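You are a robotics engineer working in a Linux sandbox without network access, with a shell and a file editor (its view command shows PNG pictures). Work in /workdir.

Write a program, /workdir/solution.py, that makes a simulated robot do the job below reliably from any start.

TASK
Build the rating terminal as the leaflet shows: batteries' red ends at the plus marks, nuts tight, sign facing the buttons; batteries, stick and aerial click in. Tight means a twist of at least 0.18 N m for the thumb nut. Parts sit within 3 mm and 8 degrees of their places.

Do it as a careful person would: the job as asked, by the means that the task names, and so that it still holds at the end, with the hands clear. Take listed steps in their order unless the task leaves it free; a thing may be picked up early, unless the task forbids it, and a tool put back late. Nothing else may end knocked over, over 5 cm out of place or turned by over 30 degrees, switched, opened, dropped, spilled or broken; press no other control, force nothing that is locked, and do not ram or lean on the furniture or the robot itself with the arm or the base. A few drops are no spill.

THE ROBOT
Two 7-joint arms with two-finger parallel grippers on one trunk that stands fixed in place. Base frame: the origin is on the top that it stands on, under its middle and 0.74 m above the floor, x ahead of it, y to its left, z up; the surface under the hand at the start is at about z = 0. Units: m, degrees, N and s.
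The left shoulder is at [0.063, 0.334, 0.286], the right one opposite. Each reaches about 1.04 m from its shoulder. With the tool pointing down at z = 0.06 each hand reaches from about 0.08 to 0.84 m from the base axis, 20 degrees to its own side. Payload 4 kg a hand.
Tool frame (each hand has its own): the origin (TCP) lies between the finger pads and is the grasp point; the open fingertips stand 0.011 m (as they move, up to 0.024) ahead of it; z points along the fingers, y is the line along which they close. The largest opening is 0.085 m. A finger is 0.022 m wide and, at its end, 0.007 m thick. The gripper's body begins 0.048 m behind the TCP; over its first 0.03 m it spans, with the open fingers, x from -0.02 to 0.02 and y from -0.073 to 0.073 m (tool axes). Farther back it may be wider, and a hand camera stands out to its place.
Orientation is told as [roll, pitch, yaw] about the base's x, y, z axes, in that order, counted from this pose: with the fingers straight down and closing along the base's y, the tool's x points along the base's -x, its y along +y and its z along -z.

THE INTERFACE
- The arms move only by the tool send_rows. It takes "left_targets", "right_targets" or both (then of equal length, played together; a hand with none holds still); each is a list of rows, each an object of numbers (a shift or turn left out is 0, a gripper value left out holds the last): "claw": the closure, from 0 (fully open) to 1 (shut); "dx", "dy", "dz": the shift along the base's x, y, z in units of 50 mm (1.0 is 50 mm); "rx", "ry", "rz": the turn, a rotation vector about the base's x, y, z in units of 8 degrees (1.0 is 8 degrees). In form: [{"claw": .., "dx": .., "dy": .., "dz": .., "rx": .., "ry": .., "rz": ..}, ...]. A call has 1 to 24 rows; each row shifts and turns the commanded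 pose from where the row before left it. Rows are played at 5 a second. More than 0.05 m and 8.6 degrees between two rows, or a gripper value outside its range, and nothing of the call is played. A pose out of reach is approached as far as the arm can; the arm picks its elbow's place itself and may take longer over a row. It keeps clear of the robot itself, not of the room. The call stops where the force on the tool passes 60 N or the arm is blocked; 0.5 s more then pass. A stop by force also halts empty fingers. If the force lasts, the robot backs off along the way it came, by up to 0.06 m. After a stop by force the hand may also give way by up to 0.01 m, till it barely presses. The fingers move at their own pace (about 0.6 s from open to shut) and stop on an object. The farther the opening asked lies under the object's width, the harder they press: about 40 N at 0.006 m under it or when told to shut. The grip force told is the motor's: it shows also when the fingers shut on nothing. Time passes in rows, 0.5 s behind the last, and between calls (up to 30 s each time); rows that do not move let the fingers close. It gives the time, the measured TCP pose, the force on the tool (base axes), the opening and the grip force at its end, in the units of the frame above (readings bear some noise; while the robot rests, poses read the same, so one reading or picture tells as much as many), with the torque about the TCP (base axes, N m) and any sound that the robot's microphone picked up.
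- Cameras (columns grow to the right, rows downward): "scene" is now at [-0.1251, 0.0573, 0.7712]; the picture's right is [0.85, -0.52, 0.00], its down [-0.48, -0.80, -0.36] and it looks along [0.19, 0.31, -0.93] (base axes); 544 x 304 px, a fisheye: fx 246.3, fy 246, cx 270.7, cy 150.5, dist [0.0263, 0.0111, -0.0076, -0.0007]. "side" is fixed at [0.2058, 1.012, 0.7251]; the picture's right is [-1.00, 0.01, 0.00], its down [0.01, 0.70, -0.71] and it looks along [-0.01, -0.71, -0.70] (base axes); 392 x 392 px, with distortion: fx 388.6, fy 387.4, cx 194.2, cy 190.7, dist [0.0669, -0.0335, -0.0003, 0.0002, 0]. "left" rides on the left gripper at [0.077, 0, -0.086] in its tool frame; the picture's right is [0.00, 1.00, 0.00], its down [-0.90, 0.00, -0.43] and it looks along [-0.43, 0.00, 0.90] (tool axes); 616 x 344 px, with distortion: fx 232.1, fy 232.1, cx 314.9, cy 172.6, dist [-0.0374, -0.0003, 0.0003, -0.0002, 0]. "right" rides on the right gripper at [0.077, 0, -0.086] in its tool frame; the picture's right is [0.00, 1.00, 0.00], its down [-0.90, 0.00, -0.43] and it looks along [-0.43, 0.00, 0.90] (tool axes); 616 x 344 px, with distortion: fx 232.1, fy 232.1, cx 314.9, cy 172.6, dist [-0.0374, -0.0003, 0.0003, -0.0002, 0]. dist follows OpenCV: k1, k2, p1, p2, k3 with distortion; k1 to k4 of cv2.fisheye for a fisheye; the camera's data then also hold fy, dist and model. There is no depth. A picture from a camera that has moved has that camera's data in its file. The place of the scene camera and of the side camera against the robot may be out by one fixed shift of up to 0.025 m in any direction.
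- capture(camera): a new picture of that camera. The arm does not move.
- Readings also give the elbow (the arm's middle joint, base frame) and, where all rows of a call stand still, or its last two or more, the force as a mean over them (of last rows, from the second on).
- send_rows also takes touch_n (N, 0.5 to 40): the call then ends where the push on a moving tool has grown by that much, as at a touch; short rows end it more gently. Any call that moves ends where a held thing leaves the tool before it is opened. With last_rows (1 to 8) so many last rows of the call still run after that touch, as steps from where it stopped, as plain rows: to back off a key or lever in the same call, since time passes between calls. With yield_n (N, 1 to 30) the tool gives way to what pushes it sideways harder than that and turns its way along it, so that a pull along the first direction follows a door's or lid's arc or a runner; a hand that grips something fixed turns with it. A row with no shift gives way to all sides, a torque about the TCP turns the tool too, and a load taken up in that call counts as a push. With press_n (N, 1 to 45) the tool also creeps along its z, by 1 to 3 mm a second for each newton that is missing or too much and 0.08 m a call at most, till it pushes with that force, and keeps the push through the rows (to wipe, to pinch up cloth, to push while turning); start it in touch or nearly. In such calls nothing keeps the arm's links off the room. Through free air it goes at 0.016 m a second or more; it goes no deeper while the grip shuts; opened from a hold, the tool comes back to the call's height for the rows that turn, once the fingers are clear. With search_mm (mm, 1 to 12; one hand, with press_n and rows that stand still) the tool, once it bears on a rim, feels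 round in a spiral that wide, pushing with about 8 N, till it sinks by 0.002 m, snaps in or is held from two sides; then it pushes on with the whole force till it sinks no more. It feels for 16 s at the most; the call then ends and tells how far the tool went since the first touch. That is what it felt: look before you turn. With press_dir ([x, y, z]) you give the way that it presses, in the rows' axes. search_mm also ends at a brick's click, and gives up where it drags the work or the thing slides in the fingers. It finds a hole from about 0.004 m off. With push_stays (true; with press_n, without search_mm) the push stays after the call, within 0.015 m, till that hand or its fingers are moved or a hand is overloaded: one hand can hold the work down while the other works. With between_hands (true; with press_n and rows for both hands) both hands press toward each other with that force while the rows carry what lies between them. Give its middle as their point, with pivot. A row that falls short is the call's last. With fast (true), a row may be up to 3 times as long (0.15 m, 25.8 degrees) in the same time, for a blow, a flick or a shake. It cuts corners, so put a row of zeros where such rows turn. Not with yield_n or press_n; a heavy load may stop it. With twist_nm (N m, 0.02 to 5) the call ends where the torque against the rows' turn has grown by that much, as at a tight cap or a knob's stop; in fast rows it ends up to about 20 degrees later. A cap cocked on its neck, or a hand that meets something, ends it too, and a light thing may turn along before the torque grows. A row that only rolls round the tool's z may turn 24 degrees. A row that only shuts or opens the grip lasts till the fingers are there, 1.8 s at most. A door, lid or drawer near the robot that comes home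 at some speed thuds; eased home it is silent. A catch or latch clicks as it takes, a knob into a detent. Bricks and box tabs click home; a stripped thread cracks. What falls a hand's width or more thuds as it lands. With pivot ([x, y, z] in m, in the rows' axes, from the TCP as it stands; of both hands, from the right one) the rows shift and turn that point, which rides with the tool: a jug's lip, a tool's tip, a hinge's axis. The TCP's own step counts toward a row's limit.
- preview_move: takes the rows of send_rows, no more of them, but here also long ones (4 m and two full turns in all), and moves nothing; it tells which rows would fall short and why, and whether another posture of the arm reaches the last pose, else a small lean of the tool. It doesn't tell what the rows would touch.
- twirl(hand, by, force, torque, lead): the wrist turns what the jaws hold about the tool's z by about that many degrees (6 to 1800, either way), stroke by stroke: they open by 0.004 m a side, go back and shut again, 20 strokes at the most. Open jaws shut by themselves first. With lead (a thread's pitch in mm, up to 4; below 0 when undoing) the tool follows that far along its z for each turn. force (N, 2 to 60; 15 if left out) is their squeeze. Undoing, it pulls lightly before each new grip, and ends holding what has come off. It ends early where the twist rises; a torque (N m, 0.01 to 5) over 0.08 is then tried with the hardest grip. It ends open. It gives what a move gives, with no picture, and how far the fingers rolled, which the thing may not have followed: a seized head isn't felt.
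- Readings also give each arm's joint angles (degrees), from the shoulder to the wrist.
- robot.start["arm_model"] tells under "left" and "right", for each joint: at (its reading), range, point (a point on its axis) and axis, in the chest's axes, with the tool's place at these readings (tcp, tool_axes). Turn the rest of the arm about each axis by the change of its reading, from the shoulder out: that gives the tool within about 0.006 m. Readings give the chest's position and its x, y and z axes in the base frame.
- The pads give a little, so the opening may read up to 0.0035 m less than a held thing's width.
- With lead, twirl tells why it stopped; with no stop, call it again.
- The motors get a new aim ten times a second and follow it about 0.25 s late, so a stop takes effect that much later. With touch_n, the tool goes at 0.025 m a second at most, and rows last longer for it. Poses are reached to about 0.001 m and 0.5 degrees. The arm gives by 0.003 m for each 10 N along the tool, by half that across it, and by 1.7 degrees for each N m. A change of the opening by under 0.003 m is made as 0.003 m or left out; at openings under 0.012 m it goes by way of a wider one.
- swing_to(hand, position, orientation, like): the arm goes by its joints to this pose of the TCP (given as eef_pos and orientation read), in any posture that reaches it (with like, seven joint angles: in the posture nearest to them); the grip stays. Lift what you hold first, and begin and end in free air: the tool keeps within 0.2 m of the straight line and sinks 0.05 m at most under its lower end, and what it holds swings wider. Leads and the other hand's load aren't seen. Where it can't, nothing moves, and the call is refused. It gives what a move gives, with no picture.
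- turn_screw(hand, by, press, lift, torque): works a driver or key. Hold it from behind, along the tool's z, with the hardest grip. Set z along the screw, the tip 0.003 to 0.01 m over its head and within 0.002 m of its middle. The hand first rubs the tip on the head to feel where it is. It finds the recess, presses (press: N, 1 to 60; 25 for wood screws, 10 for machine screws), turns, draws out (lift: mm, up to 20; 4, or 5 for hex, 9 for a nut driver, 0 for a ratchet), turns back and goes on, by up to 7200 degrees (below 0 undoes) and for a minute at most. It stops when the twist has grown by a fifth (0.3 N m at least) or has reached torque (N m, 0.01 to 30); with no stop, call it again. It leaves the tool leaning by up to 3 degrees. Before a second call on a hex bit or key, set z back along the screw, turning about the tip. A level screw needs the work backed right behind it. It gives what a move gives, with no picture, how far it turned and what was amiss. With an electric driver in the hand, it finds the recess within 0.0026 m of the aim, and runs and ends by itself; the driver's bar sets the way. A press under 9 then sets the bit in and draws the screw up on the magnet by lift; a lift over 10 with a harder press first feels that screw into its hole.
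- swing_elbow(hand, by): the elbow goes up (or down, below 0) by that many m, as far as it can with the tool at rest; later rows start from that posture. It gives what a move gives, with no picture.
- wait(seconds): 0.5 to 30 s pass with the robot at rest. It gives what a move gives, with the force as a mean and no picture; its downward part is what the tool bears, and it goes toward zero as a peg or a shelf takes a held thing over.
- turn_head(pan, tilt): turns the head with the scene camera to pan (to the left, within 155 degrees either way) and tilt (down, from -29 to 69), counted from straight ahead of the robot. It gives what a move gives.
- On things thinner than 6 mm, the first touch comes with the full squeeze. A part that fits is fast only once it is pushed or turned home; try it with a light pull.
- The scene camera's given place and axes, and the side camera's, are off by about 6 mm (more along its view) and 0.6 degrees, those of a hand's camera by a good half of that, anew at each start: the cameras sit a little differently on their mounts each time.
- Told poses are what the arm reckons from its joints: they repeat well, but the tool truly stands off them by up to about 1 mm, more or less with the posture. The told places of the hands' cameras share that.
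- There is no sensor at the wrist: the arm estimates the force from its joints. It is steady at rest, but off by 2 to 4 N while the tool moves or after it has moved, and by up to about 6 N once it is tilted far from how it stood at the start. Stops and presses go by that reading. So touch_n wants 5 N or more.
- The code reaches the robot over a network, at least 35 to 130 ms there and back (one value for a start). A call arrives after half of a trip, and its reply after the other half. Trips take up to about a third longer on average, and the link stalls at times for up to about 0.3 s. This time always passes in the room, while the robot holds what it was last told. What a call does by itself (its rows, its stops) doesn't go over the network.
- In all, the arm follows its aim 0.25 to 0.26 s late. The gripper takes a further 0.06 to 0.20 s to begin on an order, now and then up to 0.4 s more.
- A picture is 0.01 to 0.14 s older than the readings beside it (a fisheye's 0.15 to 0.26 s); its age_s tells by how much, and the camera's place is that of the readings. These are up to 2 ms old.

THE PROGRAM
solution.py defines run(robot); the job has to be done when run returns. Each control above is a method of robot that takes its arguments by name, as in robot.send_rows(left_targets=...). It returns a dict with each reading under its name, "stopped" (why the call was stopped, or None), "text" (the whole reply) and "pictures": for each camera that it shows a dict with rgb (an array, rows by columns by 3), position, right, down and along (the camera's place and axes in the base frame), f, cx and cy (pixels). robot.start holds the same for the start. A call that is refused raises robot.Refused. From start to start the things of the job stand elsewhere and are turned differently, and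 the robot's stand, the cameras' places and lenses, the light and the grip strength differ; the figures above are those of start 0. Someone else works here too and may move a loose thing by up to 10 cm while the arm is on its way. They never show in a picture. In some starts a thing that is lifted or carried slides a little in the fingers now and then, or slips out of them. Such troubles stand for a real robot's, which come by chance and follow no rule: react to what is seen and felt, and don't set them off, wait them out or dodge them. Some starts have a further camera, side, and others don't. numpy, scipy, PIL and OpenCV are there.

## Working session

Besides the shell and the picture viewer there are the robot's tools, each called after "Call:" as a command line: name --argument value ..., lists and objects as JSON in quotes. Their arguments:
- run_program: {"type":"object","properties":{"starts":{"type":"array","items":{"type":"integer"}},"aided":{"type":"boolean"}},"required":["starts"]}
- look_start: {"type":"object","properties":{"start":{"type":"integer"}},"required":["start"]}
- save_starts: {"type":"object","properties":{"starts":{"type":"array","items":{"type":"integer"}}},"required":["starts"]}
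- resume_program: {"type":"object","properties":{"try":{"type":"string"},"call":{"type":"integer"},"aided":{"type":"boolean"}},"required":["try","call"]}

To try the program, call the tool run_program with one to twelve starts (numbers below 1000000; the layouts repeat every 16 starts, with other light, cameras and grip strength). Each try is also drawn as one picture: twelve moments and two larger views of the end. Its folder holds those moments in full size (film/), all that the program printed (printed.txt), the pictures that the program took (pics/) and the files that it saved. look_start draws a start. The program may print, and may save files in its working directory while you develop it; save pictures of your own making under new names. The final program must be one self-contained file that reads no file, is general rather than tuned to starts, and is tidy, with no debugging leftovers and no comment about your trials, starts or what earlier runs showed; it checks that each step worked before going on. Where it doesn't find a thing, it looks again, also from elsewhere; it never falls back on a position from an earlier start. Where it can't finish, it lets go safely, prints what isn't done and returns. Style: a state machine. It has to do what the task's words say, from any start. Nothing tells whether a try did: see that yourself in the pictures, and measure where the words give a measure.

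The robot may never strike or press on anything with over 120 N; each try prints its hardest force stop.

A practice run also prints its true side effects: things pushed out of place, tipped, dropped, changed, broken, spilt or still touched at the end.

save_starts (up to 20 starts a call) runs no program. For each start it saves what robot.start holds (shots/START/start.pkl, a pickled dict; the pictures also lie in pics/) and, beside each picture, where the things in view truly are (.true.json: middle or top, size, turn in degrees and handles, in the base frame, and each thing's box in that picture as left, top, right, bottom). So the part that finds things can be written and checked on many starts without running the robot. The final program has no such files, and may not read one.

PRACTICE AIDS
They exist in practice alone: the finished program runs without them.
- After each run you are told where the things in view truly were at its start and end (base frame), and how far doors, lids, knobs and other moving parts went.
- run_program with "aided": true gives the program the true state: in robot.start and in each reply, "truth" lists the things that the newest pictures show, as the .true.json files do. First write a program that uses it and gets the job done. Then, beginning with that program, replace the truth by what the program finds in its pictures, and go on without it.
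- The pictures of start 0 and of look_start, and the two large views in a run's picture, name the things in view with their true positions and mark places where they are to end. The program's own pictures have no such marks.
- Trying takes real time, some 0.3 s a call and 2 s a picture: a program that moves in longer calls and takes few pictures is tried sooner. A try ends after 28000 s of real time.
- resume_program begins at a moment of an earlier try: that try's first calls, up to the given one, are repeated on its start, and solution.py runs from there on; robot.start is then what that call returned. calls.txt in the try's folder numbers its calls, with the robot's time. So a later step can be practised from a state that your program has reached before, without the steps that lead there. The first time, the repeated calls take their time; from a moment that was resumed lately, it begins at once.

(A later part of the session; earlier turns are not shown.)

```bash
cd /workdir; cat src/40_job.py
```

```text
# --------------------------------------------------------------------------- the job

FAR_END = 0.69  # a wall may stand this far ahead of the robot
PATIENCE = 20  # setbacks allowed for one part
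DETOUR = 7.0  # what putting a part down on the way costs, in the measure of a grasp's cost
ASKEW = slack((1.2, 0.4, 2), (1, 2, 2))  # how far a part may sit from where the fingers took it
TURNED = slack((3, 0.6, 3), (4, 12, 4))  # and how far, if it has turned in them
SETTLED = slack((2, 2, 2), (2, 2, 3))
THREAD_TURNS, THREAD_PITCH, TIGHT = 6, 1.0, 0.18  # turns, mm a turn, N m


class Job:
    """The state machine: each state is a method that does one step and gives the next state."""

    def __init__(self, robot):
        self.robot = robot
        readings = dict(robot.start)
        self.left, self.right = self.arms = [Arm(robot, readings, side) for side in ("left", "right")]
        self.left.other, self.right.other = self.right, self.left
        self.case, self.tray = Thing("case", CASE_FINDER), Thing("tray", TRAY_FINDER)
        self.parts = parts_list(self.case)
        self.board, self.plate = (thing for thing in self.parts if isinstance(thing.finder, Flat))
        self.sign = self.parts[-1]
        self.things = [self.tray, self.case] + self.parts
        self.table = np.ones(GRID.shape[:2], bool)
        self.right_end = min(-0.39, self.right.pose[1, 3] - 0.085, self.right.read("elbow")[1] - 0.06)
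        self.set_parking()
        self.leaflet, self.rest = None, []
        self.views, self.arm, self.failed = [], self.right, None
        self.part = self.move = self.goal = self.held = None
        self.misfits = 0

    # ---- what is where

    @property
    def furniture(self):
        walls = [(WALL, shift(0, self.right_end, 0)), (WALL, level(FAR_END, 0, 0, 90))]
        return [(TRUNK, np.eye(4))] + walls + ([] if self.leaflet is None else [(LEAFLET, self.leaflet)])

    def bodies(self, *without):
        return self.furniture + [(thing.shape, thing.pose) for thing in self.things if thing.pose is not None and thing not in without]

    def seat(self, thing):
        return self.case.pose @ thing.seat

    def set_case(self, pose):
        self.case.pose = level(*pose[:2, 3], 0, yaw_of(pose))
        for thing in self.parts:
            if thing.fitted:
                thing.pose = self.seat(thing)

    def see_table(self):
        """Moves the wall on the right back as far as the latest views show the table."""
        right_end, left_end = table_ends(Evidence(self.views, self.furniture[:1]))
        self.right_end = min(self.right_end, right_end)
        self.set_parking()
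        self.table = (GRID[..., 1] > self.right_end + 0.01) & (GRID[..., 1] < left_end - 0.01) & (GRID[..., 0] > 0)

    def on_seat(self, thing):
        """Whether a part that is not yet fitted stands in or on its seat."""
        offset = thing.centre - carry(self.seat(thing), thing.shape.middle)
        return length(offset[:2]) < 4 * MM and offset[2] < thing.kind.depth + 2 * MM

    def unfastened(self):
        """The small parts that only rest in their seats and have not been inspected since they were fitted."""
        return [thing for thing in self.parts if thing.fitted and isinstance(thing.finder, Small)
                and not (thing.inspected or thing.kind.clicks or thing.kind.screws)]

    def accept(self, thing):
        thing.fitted, thing.inspected, thing.pose, self.failed = True, False, self.seat(thing), None
        return self.choose

    def look(self):
        view = self.arm.look()
        view.side, view.in_the_way = self.arm.side, self.arm.other.bodies
        return view

    def search(self, thing, where):
        """Looks for a thing in the latest views: at its place in the tray, if it has one, and then anywhere."""
        if not self.views:
            return None
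        evidence = Evidence(self.views, self.bodies(thing))
        if thing.home is not None and self.tray.pose is not None:
            home = self.tray.pose @ thing.home
            pose, merit = thing.finder.confirm(evidence.around(carry(home, thing.shape.middle)), [(home, 1)])
            if merit > 0.35:
                return pose
        return thing.finder.find(evidence, where)

    def find_large(self, *things):
        """Looks for the things afresh, one after the other."""
        for thing in things:
            thing.pose = None
        for thing in things:
            thing.pose = self.search(thing, self.table)

    def relocate(self, thing):
        """Finds a loose part again in the latest views, where it was or near there."""
        thing.last_seen = thing.centre
        thing.pose = thing.finder.near(Evidence(self.views, self.bodies(thing)), thing.pose)
        if thing.pose is None:
            thing.pose = self.search(thing, self.table & (lengths(GRID[..., :2] - thing.last_seen[:2]) < 0.14 + thing.shape.reach))

    def refind(self):
        self.relocate(self.part)
        if self.part.pose is None:
            raise Setback(f"the {self.part.name} is no longer where it was")

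    def spare_room(self, pose):
        """How much room a hand has to spare for turning the present nut, with the case at this pose."""
        stud = shift(*(pose @ self.part.seat)[:2, 3], 0)
        spans = np.array([arm.postures([pointing(stud[:3, 3] + z * EZ, 0) for z in (0.068, 0.068 + HOVER)])[0] for arm in self.arms])
        reach = np.minimum(spans - 0.245, 0.722 - spans).min(1).max()
        return reach if reach < 0 else clearance([stud], TURNING_HAND, self.furniture, reach)

    def holding(self):
        width = self.move.hold.width
        return width - 2.4 * MM < self.arm.width < width + 7 * MM

    def see_held(self, view, leeway, close=False):
        """Measures how the part sits in the fingers. Close over its seat, whose edges mislead, it only follows small shifts."""
        if not self.holding():
            raise Setback(f"the {self.part.name} is not in the hand")
        pinch = view.tool @ shift(0, 0, fingertip(self.arm.width) - 6 * MM)
        shape, others, expected = self.part.shape, self.bodies(self.part), view.tool @ self.held
        if close:
            pose, quality = fit([view], shape, expected, others, leeway / 2, (3, 3, 2, 2, 1.5), pinch)
        else:
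            pose, quality = refit([view], shape, expected, others, leeway, pinch)
        if quality < 0.65 and not close:
            evidence = Evidence([view], others)
            slid = max((moved(expected, -drop * MM * EZ) for drop in range(0, 45, 4)), key=lambda T: evidence.cover(shape, T)[1])
            for start in [expected] + [slid] * (apart(slid, expected)[0] > 5 * MM):
                other, better = refit([view], shape, start, others, TURNED, pinch)
                if better > max(quality + 0.15, 0.7) and evidence.cover(shape, other)[1] >= evidence.cover(shape, pose)[1]:
                    pose, quality = other, better
        if quality > 0.45:
            self.held = inverse(view.tool) @ pose

    def in_place(self, thing):
        """Whether the latest views show a part at its seat. The face plate hides the case, so it is given more leeway."""
        seat, leeway, others = self.seat(thing), 6 * MM, self.bodies(thing)
        if thing is not self.plate:
            seat, leeway = self.see_case(self.views, thing.guide, self.bodies(thing.guide)) @ thing.seat, 2.8 * MM
        pose, quality = refit(self.views, thing.shape, seat, others, SETTLED)
        if isinstance(thing.finder, Small):
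            quality += 0.1 + 0.25 * max(Evidence([view], others).cover(thing.shape, pose)[0] for view in self.views)
        if thing is self.sign and sign_print(Evidence(self.views, others), pose) < 1.2:
            return False
        meant = carry(seat, thing.shape.corners)
        misses = (carry(pose, thing.shape.corners) - meant)[meant[:, 2] < meant[:, 2].min() + 0.025]
        near = lengths(misses[:, :2]).max() < leeway and np.abs(misses[:, 2]).max() < 2.8 * MM and apart(pose, seat)[1] < 7
        return near and quality > 0.58

    def checked(self, thing):
        """Whether the latest views, or else closer ones, show a part at its seat."""
        if self.views and self.in_place(thing):
            return True
        self.look_closely(thing)
        return bool(self.views) and self.in_place(thing)

    def see_case(self, views, guide, others):
        """Measures where the case is, by the guide; gives its pose as these views have it."""
        shape = CLOSE_CASE if guide is self.case else guide.shape
        pose, quality = refit(views, shape, guide.pose, others, slack((3, 3, 0.5), (0.2, 0.2, 1.5)))
        if quality < 0.4:
            self.case.last_seen = self.case.centre
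            raise Setback("the case is not where it was")
        pose = pose if guide is self.case else pose @ inverse(guide.seat)
        self.set_case(pose)
        return pose

    # ---- moving about

    def set_parking(self):
        self.left.parking = pointing((0.24, 0.66, 0.33), 240)
        self.right.parking = pointing((0.46, max(-0.36, self.right_end + 0.26), 0.33), 190)

    def park(self, arm):
        self.arm = arm
        if apart(arm.aim, arm.parking)[0] > 0.02:
            self.go(arm.parking)

    def use(self, arm):
        """Makes an arm the one at work, and takes the other out of its way."""
        self.park(arm.other)
        self.arm = arm

    def go(self, goal, onward=()):
        """Takes the hand to the goal with what it holds."""
        load, carried = np.zeros((0, 4)), []
        if self.held is not None:
            load, carried = self.part.shape.balls(12 * MM), [self.part]
            load[:, :3] = carry(self.held, load[:, :3])
        arm, bodies = self.arm, self.bodies(*carried) + self.arm.other.bodies
        try:
            arm.travel(goal, bodies, load, onward)
        except NoWay:
            if np.abs(arm.read("joint angles"))[[2, 4]].max() < 60:
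                raise
            arm.untangle(arm.parking)
            arm.travel(goal, bodies, load, onward)

    def go_to_any(self, poses):
        """Takes the hand to the first of the poses that it reaches with ease; tells whether there was one."""
        strains, balls = self.arm.strain(poses), hand_balls(round(self.arm.width, 3))
        easiest = (poses[k] for k in np.argsort(strains.round(1), kind="stable") if strains[k] < np.inf)
        for pose in itertools.islice((pose for pose in easiest if clearance([pose], balls, self.bodies(), 0.02) >= 0.02), 4):
            with contextlib.suppress(NoWay):
                self.go(pose)
                return True
        return False

    def view_from(self, point, far, bearing):
        """A picture of a point, with the hand about that far from it and turned by about bearing from the arm's line."""
        away = unit((point - self.arm.shoulder) * (1, 1, 0))
        yaw = bearing_of(away) + 180 + bearing
        poses = [moved(pointing(point, yaw + turned, pitch) @ shift(0.02, 0, -far - more), out * away)
                 for turned in (0, 30, -30) for more in (0, 0.04) for pitch in (0, -15, 15) for out in (0, -0.05, 0.05, -0.1, 0.1)]
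        return [self.look()] if self.go_to_any(poses) else []

    def view_face(self, point, normal):
        """A picture of an upright face from above and in front of it."""
        poses = [pointing(point + out * normal + up * EZ, bearing_of(-normal) + turned, pitch) @ shift(*-NOMINAL_MOUNT[:3, 3])
                 for out, up in ((0.11, 0.19), (0.14, 0.25), (0.08, 0.19)) for pitch in (0, 15) for turned in (60, -60, 90, -90)]
        return [self.look()] if self.go_to_any(poses) else []

    def use_handiest(self, point):
        """Puts to work the arm that is most at ease at a point."""
        poses = [pointing(point, yaw) for yaw in range(0, 360, 45)]
        self.use(min(self.arms, key=lambda arm: min(arm.strain(poses).min(), 9) + 0.5 * (arm is not self.arm)))

    def look_over(self, point, far):
        """Two pictures of a point from different sides."""
        if self.held is None:
            self.use_handiest(point + far * EZ)
        twist = np.random.uniform(-30, 30)
        self.views = [view for bearing in (-45, 45) for view in self.view_from(point, far, bearing + twist)]
        for view in self.views:
            view.in_the_way = view.in_the_way + ([] if self.held is None else [(self.part.shape, view.tool @ self.held)])

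    def look_closely(self, thing):
        """Two close pictures of a part; of the sign, unless it lies, one of each face."""
        if thing is not self.sign or abs(thing.pose[2, 1]) > 0.7:
            return self.look_over(thing.centre, 0.13)
        self.views = []
        for normal in (side * unit(thing.pose[:3, 1] * (1, 1, 0)) for side in SIDES):
            self.use_handiest(thing.centre + 0.08 * normal + 0.1 * EZ)
            self.views += self.view_face(thing.centre, normal)

    def look_everywhere(self, stray):
        """Pictures of the whole table from both hands; the places they are taken from stray by up to that much."""
        self.views = []
        for arm, places in ((self.right, [(0.33, 0.06), (0.2, -0.02), (0.33, -0.12), (0.38, -0.34)]),
                            (self.left, [(0.33, 0.66), (0.33, 0.45), (0.33, 0.24), (0.18, 0.16)])):
            self.use(arm)
            arm.grip(FULL_OPENING)
            for place in places:
                if arm is self.right and self.part is None:
                    self.see_table()
                x, y = np.array(place) + np.random.uniform(-stray, stray, 2)
                spot, yaw = (x, max(y, self.right_end + 0.26), 0.3), 180 + np.random.uniform(-stray, stray) * 700
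                if self.go_to_any([pointing(spot, yaw, pitch) for pitch in (12, 0, 25)][:3 if stray else 1]):
                    self.views.append(self.look())

    def placing(self, height):
        """The tool's pose that has the held part that high above its goal."""
        return moved(self.goal @ self.move.place.spin @ inverse(self.held), height * EZ)

    def short(self):
        """How far the held part stands above its goal."""
        return self.arm.pose[2, 3] - self.placing(0)[2, 3]

    def resting_places(self, rests):
        return resting_places(self.part.shape, rests, self.arms, self.bodies(self.part) + self.rest, self.table, self.part.centre)

    def plan(self):
        """The part's next move: to its seat, or to a place from where that is easier, at once or by tipping it over."""
        thing = self.part
        bodies, whim = self.bodies(thing), thing.whim
        kind, arms, source = thing.kind, self.arms, None
        if self.held is None:
            source = Grasps(kind, thing.pose, arms, bodies, whim, self.on_seat(thing))
        else:
            hold = self.move.hold._replace(tool=inverse(self.held), cost=0)
            kind, arms = dataclasses.replace(kind, holds=[hold], in_hand=True), [self.arm]
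        move = best_move(source, Grasps(kind, self.seat(thing), arms, bodies, whim, True)) if self.misfits < 3 else None
< truncated lines 290-405 >
...     if self.part.tries > PATIENCE:
            return self.finish
        if self.part.kind.screws and self.spare_room(self.case.pose) < min(4 + 2 * self.part.tries, 10) * MM:
            return self.drag_case
        if self.part is self.plate and self.unfastened():
            return self.inspect
        return self.seek if self.part.pose is None else self.approach

    def drag_case(self):
        """Drags the case by the block on its face plate to where a hand can stand upright over the next stud."""
        plate, (arm, hold, grasp, _, goal, _) = self.plate, self.plan_drag()
        self.part.tries += 1
        self.use(arm)
        arm.grip(grasp.opening)
        self.go(backed(grasp.tool, HOVER), [grasp.tool, goal @ hold.tool])
        self.see_case([self.look()], plate, self.bodies(plate))
        self.reach_for(plate.pose @ hold.tool, plate.name)
        arm.grip(0)
        arm.play([pose @ hold.tool for pose in between(plate.pose, goal, 5 * MM, 2)], touch_n=25)
        self.set_case(arm.pose @ inverse(plate.seat @ hold.tool))
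        arm.grip(grasp.opening)
        arm.line(backed(arm.aim, HOVER), 0.02)
        self.see_case([self.look()] + self.view_from(plate.centre, 0.14, 0), plate, self.bodies(plate))
        return self.choose

    def seek(self):
        """Looks for a part that is missing: by turns around where it was and all over the table, then closely at any trace."""
        thing = self.part
        thing.searches += 1
        if thing.last_seen is None or thing.searches % 2 == 0 or thing.tries % 5 == 4:
            self.look_everywhere(0.05)
            tray = self.search(self.tray, self.table)
            self.tray.pose = self.tray.pose if tray is None else tray
        elif thing.searches == 1:
            self.look_over(thing.last_seen * (1, 1, 0), 0.22)
        else:
            self.look_over((thing.last_seen + np.random.uniform(-0.06, 0.06, 3)) * (1, 1, 0), 0.14)
        thing.pose = self.search(thing, self.table)
        if thing.pose is None and self.views and isinstance(thing.finder, Small):
            traces = list(thing.finder.spots(Evidence(self.views, self.bodies()), self.table))
            if traces:
                self.look_over(traces[(thing.searches - 1) // 2 % len(traces)], 0.12)
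                thing.pose = self.search(thing, self.table)
        if thing.pose is None:
            raise Setback(f"the {thing.name} was not found")
        thing.searches = 0
        return self.approach

    def approach(self):
        """Looks at the part from beside and from above its grasp, until the grasp holds good."""
        thing = self.part
        if thing is self.sign and thing.tries:
            self.look_closely(thing)
            self.refind()
        self.move = self.plan()
        for _ in range(3):
            grasp, centre = self.move.pick, thing.centre
            self.use(self.move.arm)
            self.arm.grip(max(grasp.opening, 0.04))
            asides = [backed(grasp.tool, 0.1) @ shift(x, side * y, 0) for x, y in ((0, 0.08), (-0.03, 0.05)) for side in SIDES]
            self.views = [self.look() for poses in ([asides[::2], asides[1::2]] if thing.tries else [asides]) if self.go_to_any(poses)]
            self.go(backed(grasp.tool, HOVER))
            self.views.append(self.look())
            self.refind()
            for other in self.parts if thing.tries else ():
                if not (other is thing or other.fitted or other.pose is None) and length(other.centre - centre) < 0.1:
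                    self.relocate(other)
            self.move = self.plan()
            if length(thing.centre - centre) < 0.02 and self.move.arm is self.arm:
                break
        if self.on_seat(thing) and angle(thing.pose[:3, 2], self.seat(thing)[:3, 2]) < 12:
            if thing.kind.clicks and not isinstance(self.failed, Stuck):
                return self.push_home
            if not (thing.kind.clicks or thing.kind.screws) and self.checked(thing):
                return self.accept(thing)
        return self.pick

    def pick(self):
        thing, grasp = self.part, self.move.pick
        self.use(self.move.arm)
        arm = self.arm
        arm.grip(grasp.opening)
        self.reach_for(grasp.tool, thing.name)
        if lies_flat(thing.shape, thing.pose):
            arm.skim(self.move.hold.width + 4 * MM)
        if thing.kind.screws and self.on_seat(thing):
            self.unscrew()
        arm.grip(0)
        if arm.width > self.move.hold.width + 1.6 * MM:
            arm.grip(arm.width + 6 * MM)
            raise Setback(f"the fingers did not take the {thing.name} squarely")
        self.held = inverse(self.move.hold.tool)
        self.see_held(self.look(), slack((2.5, 0.4, 0.5), (1, 1, 2)))
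        arm.line(moved(arm.aim, 0.02 * EZ), 7 * MM)
        arm.line(moved(arm.aim, 0.03 * EZ))
        return self.bring

    def unscrew(self):
        for _ in range(5):
            self.arm.twirl(-900, THREAD_PITCH, 0.7)
            if self.holding():
                return
        raise Setback("the thumb nut does not come off")

    def bring(self):
        """Carries the part to just above its seat, or above a resting place."""
        view = self.look()
        self.see_held(view, ASKEW)
        self.part.pose = view.tool @ self.held
        self.move = self.plan()
        self.goal = self.move.goal
        self.go(self.placing(self.part.kind.depth + 0.025), [self.placing(0)])
        return self.align if np.allclose(self.goal, self.seat(self.part)) else self.set_down

    def set_down(self):
        self.part.tries += 1
        self.see_held(self.look(), ASKEW)
        self.arm.line(self.placing(0.03))
        if self.arm.feel(self.placing(-0.02), 2 * MM, 6):
            self.arm.press(5, 2)
        self.arm.grip(self.arm.width + 0.8 * MM)  # fingers that open at once would kick it over
        self.let_go(self.move.place.opening)
        return self.choose

    def align(self):
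        """Lines the part up with its seat, both seen in the same picture."""
        thing = self.part
        for height in (9 * MM, 3 * MM, 3 * MM):
            view = self.look()
            self.see_held(view, ASKEW, close=height < 5 * MM)
            if self.misfits >= 3:
                raise Setback(f"the {thing.name} sits badly in the hand")
            others = self.bodies(thing, thing.guide) + [(thing.shape, view.tool @ self.held)]
            self.goal = self.see_case([view], thing.guide, others) @ thing.seat
            pose = self.placing(thing.kind.depth + height)
            aside = length((pose - self.arm.aim)[:2, 3])
            self.arm.line(moved(pose, max(0, self.arm.aim[2, 3] - pose[2, 3]) * EZ))
            if self.arm.aim[2, 3] > pose[2, 3] + 0.1 * MM and self.arm.feel(pose, 4 * MM, 9):
                self.misfits += 1
                self.held = inverse(self.arm.pose) @ moved(self.arm.pose @ self.held, (thing.kind.depth - self.short()) * EZ)
                raise Setback(f"the {thing.name} hangs lower than it seemed")
            if height < 5 * MM and aside < MM:
                break
        return self.insert

    def insert(self):
        """Lowers the part into its seat, feeling for the way in where it bears on the rim."""
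        arm, thing, kind = self.arm, self.part, self.part.kind
        arm.clicked = False
        arm.feel(self.placing(-4 * MM), 1.5 * MM, 6)
        if self.short() > kind.entered - 1.5 * MM:
            arm.press(7, 3)
        rim = self.short()
        if rim > kind.entered and kind is not BATTERY_KIND:
            arm.press(10, 3, search_mm=3.5)
        if kind.clicks:
            arm.press_to_click()
        arm.ease()
        highest = np.clip(rim - 3 * MM, kind.entered, kind.entered + 3 * MM)
        click_due = kind.clicks and not self.move.hold.frail and self.misfits < 2
        if not arm.clicked and (click_due or not (2.5 if kind.screws else -5) * MM < self.short() < highest):
            self.misfits += 1
            if kind.screws:
                arm.play(between(arm.aim, moved(arm.aim @ turn(EZ, -45), 0.3 * MM * EZ)))  # in case it has caught the thread
            raise Setback(f"the {thing.name} did not go in")
        return self.tighten if kind.screws else self.release

    def push_home(self):
        """Presses a part that stands in its seat the rest of the way, with the shut fingertips on its top."""
        thing, arm = self.part, self.arm
        seated = np.r_[thing.centre[:2], carry(self.seat(thing), thing.shape.corners)[:, 2].max() + fingertip(0)]
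        if not self.go_to_any([pointing(seated + 0.04 * EZ, yaw) for yaw in range(0, 360, 30)]):
            raise NoWay(f"the top of the {thing.name} is out of reach")
        arm.grip(0)
        arm.clicked = False
        touched = arm.feel(moved(arm.aim, -0.044 * EZ), 2 * MM, 6)
        if touched:
            arm.press_to_click()
        down = touched and abs(arm.pose[2, 3] - seated[2]) < 1.5 * MM
        arm.line(moved(arm.aim, HOVER * EZ), 0.02)
        if not (arm.clicked or down):
            raise Stuck(f"the {thing.name} does not click in")
        return self.accept(thing)

    def tighten(self):
        """Runs the nut down its stud, and turns it on until it bears the twist."""
        arm, nut, width = self.arm, self.part, self.move.hold.width
        nut.pose, self.held = arm.pose @ self.held, None
        arm.grip(width + 9 * MM)
        height = self.goal[2, 3] + (THREAD_TURNS * THREAD_PITCH - 3) * MM + fingertip(width)
        arm.line(pointing((*nut.centre[:2], height), heading(arm.pose)[0]))
        turns = 0
        for _ in range(6):
            rolled, stopped = arm.twirl(360 * np.clip(THREAD_TURNS + 0.3 - turns, 0.6, 2.5), THREAD_PITCH, 1.4 * TIGHT)
            turns += rolled / 360
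            if stopped:
                break
        if not stopped or turns < THREAD_TURNS - 2 or not any(arm.wrench(5) > 1.7 * TIGHT for _ in range(8)):
            raise Setback("the thumb nut did not get tight")
        self.accept(nut)
        arm.untangle(arm.parking)
        return self.choose

    def let_go(self, opening):
        self.part.pose, self.held = self.arm.pose @ self.held, None
        self.arm.grip(opening)
        self.arm.line(backed(self.arm.aim, HOVER), 0.02)

    def release(self):
        """Lets go, and looks whether the part sits in its place."""
        thing = self.part
        self.let_go(self.move.place.opening)
        if thing.kind.clicks:
            return self.accept(thing) if self.arm.clicked else self.approach
        self.views = [self.look()]
        if not self.checked(thing):
            raise Setback(f"the {thing.name} is not in its place")
        return self.accept(thing)

    def inspect(self):
        """Looks from the front whether the parts that only rest in their seats are still there."""
        self.look_over(carry(self.case.pose, (0, -0.06, 0.03)), 0.17)
        for thing in self.unfastened():
            thing.inspected = True
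            if not self.checked(thing):
                self.failed = Setback(f"the {thing.name} is not in its place")
                thing.tries += 1
                thing.lose()
        return self.choose

    # ---- the states: setbacks and the end

    def recover(self):
        """Gets the hand clear after a setback, and takes the work up again."""
        arm, thing = self.arm, self.part
        arm.ease()
        if self.held is not None:
            arm.take(self.robot.wait(seconds=1))
            if not self.holding():
                thing.pose, thing.last_seen, self.held = None, arm.pose[:3, 3], None
                arm.grip(arm.width + 8 * MM)
        if arm.pose[2, 3] < 0.16:
            arm.play(between(arm.aim, backed(arm.aim, 0.04), 0.01))
        if isinstance(self.failed, NoWay):
            with contextlib.suppress(self.robot.Refused):
                arm.untangle(arm.parking)
        if thing is None:
            return self.survey
        if self.case.last_seen is not None:
            return self.find_case
        if self.held is None and thing.pose is not None and isinstance(self.failed, (NoGrasp, NoWay)):
            return self.examine
        return self.choose if self.held is None else self.bring

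    def examine(self):
        """Looks closely at how a part lies that there was no getting at, and whether a grasp can take it after all."""
        self.look_closely(self.part)
        self.refind()
        with contextlib.suppress(NoGrasp):
            self.plan()
            return self.choose
        return self.draw_out

    def draw_out(self):
        """Draws a part that is hemmed in out into the open, with the shut fingertips pressed on its top."""
        thing = self.part
        self.left.barred, self.right.barred = [], []
        for arm, tool, step in ways_out(thing.shape, thing.pose, self.arms, self.bodies(thing), thing.tries):
            self.use(arm)
            self.go(backed(tool, HOVER), [tool, moved(tool, step)])
            arm.grip(0)
            if arm.feel(moved(tool, -8 * MM * EZ), 3 * MM, 6):
                arm.play(between(arm.aim, moved(arm.aim, step), 4 * MM), press_n=7, press_dir=[0, 0, -1])
            arm.line(backed(arm.aim, HOVER))
            break
        thing.lose()
        return self.choose

    def find_case(self):
        """Looks for the case around where it was, by its face plate once that is on."""
        self.look_over(self.case.last_seen, 0.22)
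        guide = self.plate if self.plate.fitted else self.case
        loose = [(thing.shape, thing.pose) for thing in self.things
                 if thing.pose is not None and not thing.fitted and thing not in (self.case, self.part)]
        pose = guide.finder.find(Evidence(self.views, self.furniture + loose), self.table) if self.views else None
        if pose is None:
            raise Setback("the case was not found")
        self.set_case(pose)
        self.case.last_seen = None
        return self.choose if self.held is None else self.bring

    def finish(self):
        """Puts down what is still held, takes the hands clear and tells what is not done."""
        with contextlib.suppress(Setback, self.robot.Refused):
            if self.held is not None:
                self.arm.feel(moved(self.arm.aim, -self.arm.aim[2, 3] * EZ), 5 * MM, 6)
                self.let_go(self.arm.width + 8 * MM)
            for arm in (self.arm, self.arm.other):
                self.park(arm)
        undone = [thing.name for thing in self.parts if not thing.fitted]
        print(f"Not done: {', '.join(undone)} ({self.failed})." if undone else "The terminal is built.")

    def step(self, state):
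        try:
            return state()
        except (Setback, self.robot.Refused) as setback:
            self.failed, thing = setback, self.part or self.case
            thing.tries += 1
            return self.recover if thing.tries <= PATIENCE else self.finish


def run(robot):
    job = Job(robot)
    state = job.rise
    while state is not None:
        state = job.step(state)
```

```bash
cd /workdir; sed -n 288,408p src/40_job.py; tail -2 solution.py; cat dev/harness.py; cat dev/lg.sh dev/sb.sh
```

```text
            kind, arms = dataclasses.replace(kind, holds=[hold], in_hand=True), [self.arm]
        move = best_move(source, Grasps(kind, self.seat(thing), arms, bodies, whim, True)) if self.misfits < 3 else None
        limit = np.inf if move is None else move.cost - DETOUR
        places = list(self.resting_places(kind.rests)) if limit > 1 else []
        target = Grasps(thing.kind, self.seat(thing), self.arms, bodies, whim, True)
        tipped = (Grasps(thing.kind, pose, self.arms, bodies, whim) for pose in places if abs(pose[2, :3] @ thing.pose[2, :3]) < 0.7)
        goals = [(DETOUR + last.cost, stage) for stage in tipped if (last := best_move(stage, target, limit - DETOUR))]
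        goals = [(0, target)] + sorted(goals, key=lambda goal: goal[0])[:24]
        for pose in places:
            first = best_move(source, Grasps(kind, moved(pose, 0.01 * lies_flat(thing.shape, pose) * EZ), arms, bodies, whim), limit)
            if first is not None:
                stage, onward = Grasps(thing.kind, pose, self.arms, bodies, whim), 120 - angle(pose[:3, 2], thing.pose[:3, 2]) / 3
                for extra, goal in goals:
                    second = best_move(stage, goal, min(onward, limit - first.cost) - extra)
                    onward = extra + second.cost if second else onward
                if first.cost + onward < limit:
                    move, limit = first, first.cost + onward
        if move is None and self.held is not None:
            places = self.resting_places(all_ways(frame(thing.pose[:3, :3])))
            move = next(filter(None, (best_move(None, Grasps(kind, moved(pose, 0.01 * EZ), arms, bodies, whim)) for pose in places)), None)
        if move is None:
            raise NoGrasp(f"no grasp takes the {thing.name} further")
        return move

    def plan_drag(self):
        """The move of the face plate that takes the case to where the present nut can be turned."""
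        plate, whim = self.plate, self.part.whim
        others = self.bodies(self.case, *(thing for thing in self.parts if thing.fitted))
        source = Grasps(PLATE_KIND, plate.pose, self.arms, others, whim)
        for room in (0.02, 0.012):
            for goal in itertools.islice(drags(self.case.pose, others + self.rest, lambda pose: self.spare_room(pose) > room), 20):
                move = best_move(source, Grasps(PLATE_KIND, goal @ plate.seat, self.arms, others, whim), 8)
                if move is not None:
                    return move
        raise Setback("there is no room to turn the thumb nut")

    def reach_for(self, tool, name):
        """Takes the open fingers down around a thing from above."""
        self.go(backed(tool, HOVER), [tool])
        self.arm.line(backed(tool, 0.035))
        if self.arm.feel(tool, 5 * MM, 9) and apart(self.arm.pose, tool)[0] > 2 * MM:
            raise Setback(f"the fingers met something on the way to the {name}")

    # ---- the states: getting to know the table

    def rise(self):
        for arm in self.arms:
            x, _, z = arm.pose[:3, 3]
            arm.line(moved(arm.aim, (min(0, 0.42 - x), 0, 0.34 - z)), 0.045)
        return self.survey

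    def survey(self):
        """Finds the table's ends, the large things and the leaflet."""
        self.look_everywhere(0.05 * bool(self.case.tries))
        self.see_table()
        self.find_large(self.tray, self.case, self.board, self.plate)
        if self.leaflet is None:
            self.leaflet = find_leaflet(Evidence(self.views, self.bodies()), self.table)
        if self.case.pose is None:
            raise Setback("the case was not found")
        return self.calibrate

    def calibrate(self):
        """Finds how each camera sits on its hand, from views of the case all round."""
        for arm in self.arms:
            self.use(arm)
            views = []
            for bearing, opening in ((-120, 0.085), (-40, 0.03), (40, 0.06), (120, 0.015)):
                arm.grip(opening)
                views += self.view_from(self.case.pose[:3, 3], 0.14, bearing)
            if len(views) < 2:
                raise Setback("the case could not be viewed")
            arm.mount, pose, quality = calibrate(views, CASE, self.case.pose, self.furniture)
            if quality < 0.6:
                raise Setback(f"the {arm.side} camera's place was not found")
            if arm is self.left:
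                self.set_case(pose)
            arm.offset = arm.offset + self.case.pose[:3, 3] - pose[:3, 3]
            for view in self.views + views:
                if view.side == arm.side:
                    view.mount, view.offset = arm.mount, arm.offset
        self.read_marks(views)
        return self.find_parts

    def read_marks(self, views):
        """Turns each battery's seat so that its red end lies at the bay's plus mark."""
        spots = np.array([(x, y, 0) for x in range(-3, 4) for y in range(-3, 4)]) * MM
        for battery in self.parts[:len(BAYS)]:
            redness = 0
            for side, view in itertools.product(SIDES, views):
                pixels = view.project(carry(self.case.pose, spots + (battery.seat[0, 3] + side * MARK_X * MM, MARK_Y * MM, FLOOR * MM)))
                colours = view.sample(pixels[None])[0]
                redness += side * np.clip(colours[:, 0] - colours[:, 1], 0, None) @ view.inside(pixels, 1)
            battery.seat = frame(turn(EY, np.copysign(90, redness))[:3, :3], battery.seat[:3, 3])

    def find_parts(self):
        """Finds everything else in the survey's views, now that the cameras' places are known."""
        self.find_large(self.tray, self.board, self.plate)
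        for thing in (self.tray, self.board, self.plate):
            if thing.pose is None and self.case.tries < 3:
                raise Setback(f"the {thing.name} was not found")
        if self.board.pose is not None and self.plate.pose is not None:
            self.rest = [(PLATE_REST, self.board.pose @ turn(EZ, 180 * ((inverse(self.board.pose) @ self.plate.pose)[1, 3] < 0)))]
        for thing in sorted(self.parts, key=lambda thing: (thing.home is None, "button" not in thing.name)):
            if thing.pose is None:
                thing.pose = self.search(thing, self.table)
            if thing.pose is None and thing.home is not None and self.tray.pose is not None:
                thing.last_seen = carry(self.tray.pose @ thing.home, thing.shape.middle)
        return self.choose

    # ---- the states: one part after the other

    def choose(self):
        self.part = next((thing for thing in self.parts if not thing.fitted), None)
        self.misfits = 0
        if self.part is None:
            return self.inspect if self.unfastened() else self.finish
        if self.part.tries > PATIENCE:
            return self.finish
        if self.part.kind.screws and self.spare_room(self.case.pose) < min(4 + 2 * self.part.tries, 10) * MM:
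            return self.drag_case
Job.let_go=let_go
RESUME=''; VERBOSE=0; STOP=lambda job,state: False; DROP=lambda job: 3*(job.part.name=='sign'); ONLY=('face plate','sign')

# ======================= dev harness (not part of the final program)
import pickle, sys, types, io, os, glob, time
_G=globals(); _m=types.ModuleType('sol'); _m.__dict__.update(_G); sys.modules['sol']=_m
for _v in list(_G.values()):
    if isinstance(_v,type) and _v.__module__==__name__: _v.__module__='sol'
np.set_printoptions(precision=2,suppress=True,linewidth=200)
_LOG=open('log.txt','w')
_ELB=open('elbow.txt','w')
def log(*a): print(*a,file=_LOG,flush=True)
def _consts():
    c={}
    for k,v in _G.items():
        if isinstance(v,(Shape,Flat,Small,Kind)) or k in ("stick_plug","sign_print"): c[k]=v
    return c
class _Spy:
    def __init__(s,r): s._r=r; s.start=r.start; s.Refused=r.Refused; s.n=0; s.t=r.start['time']; s.last=None; s.j={}; s.bad=0; s.truth=r.start.get('truth')
    def __getattr__(s,name):
        def f(**k):
            s.n+=1
            try: r=getattr(s._r,name)(**k)
            except s.Refused as e: log('   REFUSED',name,e); raise
            s.t=r.get('time',s.t)
            s.j={a:r.get(a+'_joint angles',s.j.get(a)) for a in('left','right')}
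            if name not in('capture','preview_move'): print(s.n,name,*[(a[0],r[a+'_elbow'],s.j[a]) for a in ('left','right')],file=_ELB,flush=True)
            if r.get('truth'): s.truth=r['truth']
            if name=='capture': s.last=s.n; return r
            extra=[l for l in r['text'].split('\n') if l and not l.startswith(('stops so far','left joints','right joints','left_','right_','chest','head','time','truth','every row'))]
            extra=[l.split(';')[0].replace('the force on the tool changed by as much as was asked','TOUCH') if 'as was asked' in l else l for l in extra]
            opt={a:b for a,b in k.items() if not a.endswith('targets') and a!='press_dir'}
            h=k.get('hand') or ('left' if 'left_targets' in k else 'right')
            rows=k.get(h+'_targets',[]); claw=rows and 'claw' in rows[-1]
            if name=='preview_move':
                s.bad+=bool(extra)
                if extra and s.bad%10==1: log(f'   #{s.n} preview({s.bad})',str(extra)[str(extra).find('('):][:90],s.j.get(h))
            elif name=='swing_to' and not extra: log(f'   #{s.n} swing {h[0]}',np.round(k['like']),np.round(np.array(s.j[h])-k['like']),np.round((np.array(r[h+'_eef_pos'])-k['position'])*1e3,1))
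            elif name=='twirl': log(f'   #{s.n} twirl',round(k['by']),'z',r[h+'_eef_pos'][2],*extra,s.j[h])
            elif _STATE=='tighten' and not extra: print(round(r[h+'_torque'][2],2),end=' ',file=_LOG)
            elif extra or (opt and _STATE!='pick') or (claw and rows[-1]['claw']>.99) or VERBOSE:
                log(f'   #{s.n} {s.t} {h[0]} {name if name!="send_rows" else len(rows)}',opt,'z',round(r[h+'_eef_pos'][2]*1e3,1),'F',r[h+'_wrist_force'],*([np.array(r[h+'_eef_pos'][:2])*1e3,'M',r[h+'_torque']] if VERBOSE else []),'w',r[h+'_grip_width'],r[h+'_grasp_force'],*extra,*([r[h+'_joint angles']] if VERBOSE else []))
            return r
        return f
def _save(job,state):
    if state.__name__ not in SAVE: return
    ids={id(v):k for k,v in _consts().items()}; ids[id(job.robot)]='ROBOT'
    class P(pickle.Pickler):
        def persistent_id(s,o): return ids.get(id(o))
    os.makedirs('states',exist_ok=True)
    tones={id(v):v.__dict__.pop('tones',None) for v in job.views}
    for v in job.views: v.rgb=v.rgb.astype(np.uint8)
    P(open(f'states/{job.robot.n:04d}_{state.__name__}.pkl','wb')).dump((job,state.__name__,job.robot.n))
    for v in job.views:
        v.rgb=v.rgb.astype(np.float32)
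        if tones[id(v)] is not None: v.tones=tones[id(v)]
def _load(path,robot):
    c=dict(_consts(),ROBOT=robot)
    class U(pickle.Unpickler):
        def persistent_load(s,k): return c[k]
        def find_class(s,m,n): n={'Printed':'Marked'}.get(n,n); return _G[n] if n in _G and m=='sol' else super().find_class(m,n)
    job,name,n=U(open(path,'rb')).load()
    for v in job.views: v.rgb=v.rgb.astype(np.float32); v.__dict__.setdefault('in_the_way',v.__dict__.get('other_arm'))
    job.left.other,job.right.other=job.right,job.left; job.set_parking(); [a.__dict__.setdefault("barred",[]) for a in job.arms]; [t.__dict__.setdefault('searches',0) for t in job.things]
    return job,name,n
SAVE=('drag_case','draw_out','survey','calibrate','find_parts','choose','pick','align','insert','tighten','release','finish','inspect','recover','push_home')
_fit=fit; _refit=refit; _SPY=None; _STATE=''
def refit(views,shape,T,others,leeway,about=None):
    T2,q=_refit(views,shape,T,others,leeway,about)
    A=about if about is not None else frame(None,carry(T,shape.middle)); d=to_twist(inverse(A)@T2@inverse(T)@A)
    if _SPY and not sys._getframe(1).f_code.co_name=="confirm": log(f'     fit#{_SPY.last} {"held" if about is not None else "seat" if leeway is SETTLED else "guide"} q={q:.2f} d',np.round(d[:3]*1e3,1),np.round(np.degrees(d[3:]),1))
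    return T2,q
_travel=Arm.travel
def _tr(s,goal,bodies,load=np.zeros((0,4)),onward=()):
    try: _travel(s,goal,bodies,load,onward)
    except NoWay as e:
        if _SPY and 'no way' in str(e):
            ws=list(itertools.islice(s.ways(s.aim,goal,np.concatenate([hand_balls(round(s.width,3)),load]),bodies),13))
            if getattr(s,'_nw',None)!=_SPY.n: log('     noway',s.side,len(ws),'ways',s.aim[:3,3],round(heading(s.aim)[0]),'->',goal[:3,3],round(heading(goal)[0]),np.array(s.postures([s.aim,goal])).T.ravel(),np.round(s.read('joint angles')))
            s._nw=_SPY.n; os.makedirs('states',exist_ok=True); pickle.dump((s.side,s.aim,goal,[T for _,T in bodies],load,list(onward),dict(s.readings,pictures=0)),open(f'states/{_SPY.n:04d}_noway.pk','wb'))
        raise
Arm.travel=_tr
def _truth(job,t):
    if t is None or t.pose is None: return ''
    c=carry(t.pose,t.shape.middle); s=f'{c*1e3} tip{angle(t.pose[:3,2],EZ):.0f}'
    tr=job.robot.truth
    if tr:
        x=min(tr,key=lambda x:length(c-x['centre'])); s+=f' | {x["name"]} {np.round((x["centre"]-c)*1e3,1)} t{x["tilt"]}'
    return s
def run(robot):
    global _SPY,_STATE
    _SPY=spy=_Spy(robot)
    if RESUME and robot.start['time']>0:
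        job,name,spy.n=_load(RESUME,spy); state=getattr(job,name); job.left.readings.update({k:v for k,v in robot.start.items() if k!='pictures'})
        fresh=parts_list(job.case)
        for k,v in Job(spy).__dict__.items(): job.__dict__.setdefault(k,v)
        for t in job.things: t.__dict__.setdefault('last_seen',None)
        if job.arm is None: job.arm=job.right
        for a,b in zip(job.things[2:],fresh):
            a.kind,a.finder,a.shape,a.home=b.kind,b.finder,b.shape,b.home; a.seat[:3,3]=b.seat[:3,3]
    else:
        job=Job(spy); state=job.rise
    _JOB[:]=[job]
    while state is not None:
        _STATE=state.__name__; _save(job,state); t0=time.process_time()
        if STOP(job,state): break
        if _STATE not in('choose','bring','align'): log(f'[{spy.n} t={spy.t}] {_STATE}',job.part.name if job.part and _STATE in('approach','seek') else '',_truth(job,job.part) if _STATE in('pick',) else '',f'short {job.short()*1e3:.1f}' if _STATE in('insert','release','tighten') and job.held is not None else '')
        if _STATE=='pick': m=job.move; log('     move',m.arm.side,'seat' if np.allclose(m.goal,job.seat(job.part)) else f'STAGE {m.goal[:3,3]*1e3}',f'cost {m.cost:.1f} tilt {angle(m.pick.tool[:3,2],-EZ):.0f},{angle(m.place.tool[:3,2],-EZ):.0f} open {m.pick.opening*1e3:.0f},{m.place.opening*1e3:.0f}',np.array(m.arm.postures([m.place.tool])).ravel())
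        c0=job.case.pose
        f0=job.failed; state=job.step(state)
        if job.failed is not f0 and job.failed: log('  !! SETBACK',job.failed)
        if _STATE=='drag_case': log('     drag',job.arm.side,(job.case.pose-c0)[:2,3]*1e3,round(wrap(yaw_of(job.case.pose)-yaw_of(c0)),1),'room',round(job.spare_room(c0),3),round(job.spare_room(job.case.pose),3))
        if _STATE=='find_parts':
            for t in job.things: log('    ',t.name,_truth(job,t))
        if _STATE=='calibrate':
            for a in job.arms: d=to_twist(inverse(NOMINAL_MOUNT)@a.mount); log('    ',a.side,d[:3]*1e3,np.degrees(d[3:]),a.offset*1e3)
        if time.process_time()-t0>4: log(f'     cpu {time.process_time()-t0:.0f}')
    print('fitted',sum(t.fitted for t in job.parts),'time',spy.t)
ONLY=(); _JOB=[]; _bring=Job.bring; _release=Job.release; _tighten=Job.tighten; _p2c=Arm.press_to_click; _choose=Job.choose
def _left(job): return job.part is not None and getattr(job.part,'dropped',0)<DROP(job)
def bring(job):
    t=job.part; arm=job.arm
    if _left(job) and getattr(t,'armed',True):
        t.dropped=getattr(t,'dropped',0)+1; t.armed=False; t.t0=job.robot.n; job.misfits=0
        rng=np.random.default_rng(int(abs(job.case.pose[0,3])*1e7)+job.parts.index(t)*10+t.dropped)
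        t.__dict__.setdefault('origin',t.centre); u=np.clip(rng.uniform(-.25,1.25),0,1); c=t.origin*(1-u)+carry(job.seat(t),t.shape.middle)*u
        now=carry(arm.pose@job.held,t.shape.middle); goal=moved(arm.aim,(c-now)*(1,1,0)+rng.normal(size=3)*(.006,.006,0)+(0,0,rng.uniform(-.02,.0)))
        with contextlib.suppress(Setback): job.go(moved(goal,(0,0,max(0,.062-carry(goal@job.held,t.shape.corners)[:,2].min())*(u>.5))))
        log('  ** DROP',t.name,arm.pose[:3,3]*1e3)
        arm.grip(arm.width+.012); job.robot.wait(seconds=.5); arm.grip(0); raise Setback('forced drop')
    return _bring(job)
def _again(job):
    t=job.part; log(f'  ** CYCLE ok {t.name} tries {t.tries} calls {job.robot.n-getattr(t,"t0",0)}')
    if not _left(job) or job.arm.clicked: return None
    job.arm.line(moved(job.arm.aim,.05*EZ),.01); t.tries=0; t.armed=True; return job.bring
def release(job): return (getattr(job.part,'dropped',0) and _again(job)) or _release(job)
def tighten(job): return (getattr(job.part,'dropped',0) and _again(job)) or _tighten(job)
def _p(arm):
    if not (_JOB and _STATE=='insert' and _left(_JOB[0])): _p2c(arm)
def choose(job):
    if ONLY: job.parts=[t for t in job.parts if t.name in ONLY]
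    t=next((t for t in job.parts if not t.fitted),None)
    if t is not None and getattr(t,'dropped',0) and t.tries>PATIENCE-2 and job.held is None:
        log('  ** CYCLE FAILED',t.name); t.fitted=t.inspected=True
    return _choose(job)
Job.bring,Job.release,Job.tighten,Job.choose,Arm.press_to_click=bring,release,tighten,choose,_p
_lg=Job.let_go
def _tt(job,tag):
    x=min(job.robot.truth or [{'centre':0}],key=lambda x:length(carry(job.goal,job.part.shape.middle)-x['centre']))
    if 'name' in x: log('     ~',tag,x['name'],np.round((x['centre']-carry(job.goal,job.part.shape.middle))*1e3,1),'t',x['tilt'],'goal',job.goal[:3,3]*1e3,round(angle(job.goal[:3,2],EZ)),'w',job.arm.width)
def let_go(job,opening):
    if _STATE!='set_down' or job.robot.truth is None: return _lg(job,opening)
    job.look(); _tt(job,'loose'); job.part.pose,job.held=job.arm.pose@job.held,None
    job.arm.grip(opening); job.arm.line(backed(job.arm.aim,HOVER),0.02); job.look(); _tt(job,'up')
Job.let_go=let_go
#!/bin/bash
# compact log of a run: lg.sh 019 [start]
cat /workdir/runs/$1_start${2:-*}/log.txt | sed 's/the \(left\|right\) tool went since the first touch//; s/stopped in row [0-9]* (\(left\|right\) hand)//; s/, or is held from two sides.*//; s/  */ /g; s/hardest press of base, trunk or arm so far:/HP/; s/stops so far:/st/; s/swing_to hand.*like/swing/; s/; the commanded pose is now the measured one//' | tr -d "{}'" | cut -c1-${W:-200}
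#!/bin/bash
# setbacks of a run: sb.sh NNN
cd /workdir; for d in $(ls -dv runs/$1_start*); do echo "== $d"; grep -n -E "SETB|drag |CYCLE FAIL" $d/log.txt | cut -c1-${W:-130} | awk '{k=$0; sub(/^[0-9]+:/,"",k); k=substr(k,1,45); if(!(k in c)){o[++n]=k; f[k]=$0}; c[k]++} END{for(i=1;i<=n;i++)print c[o[i]]"x "f[o[i]]}'; done
```

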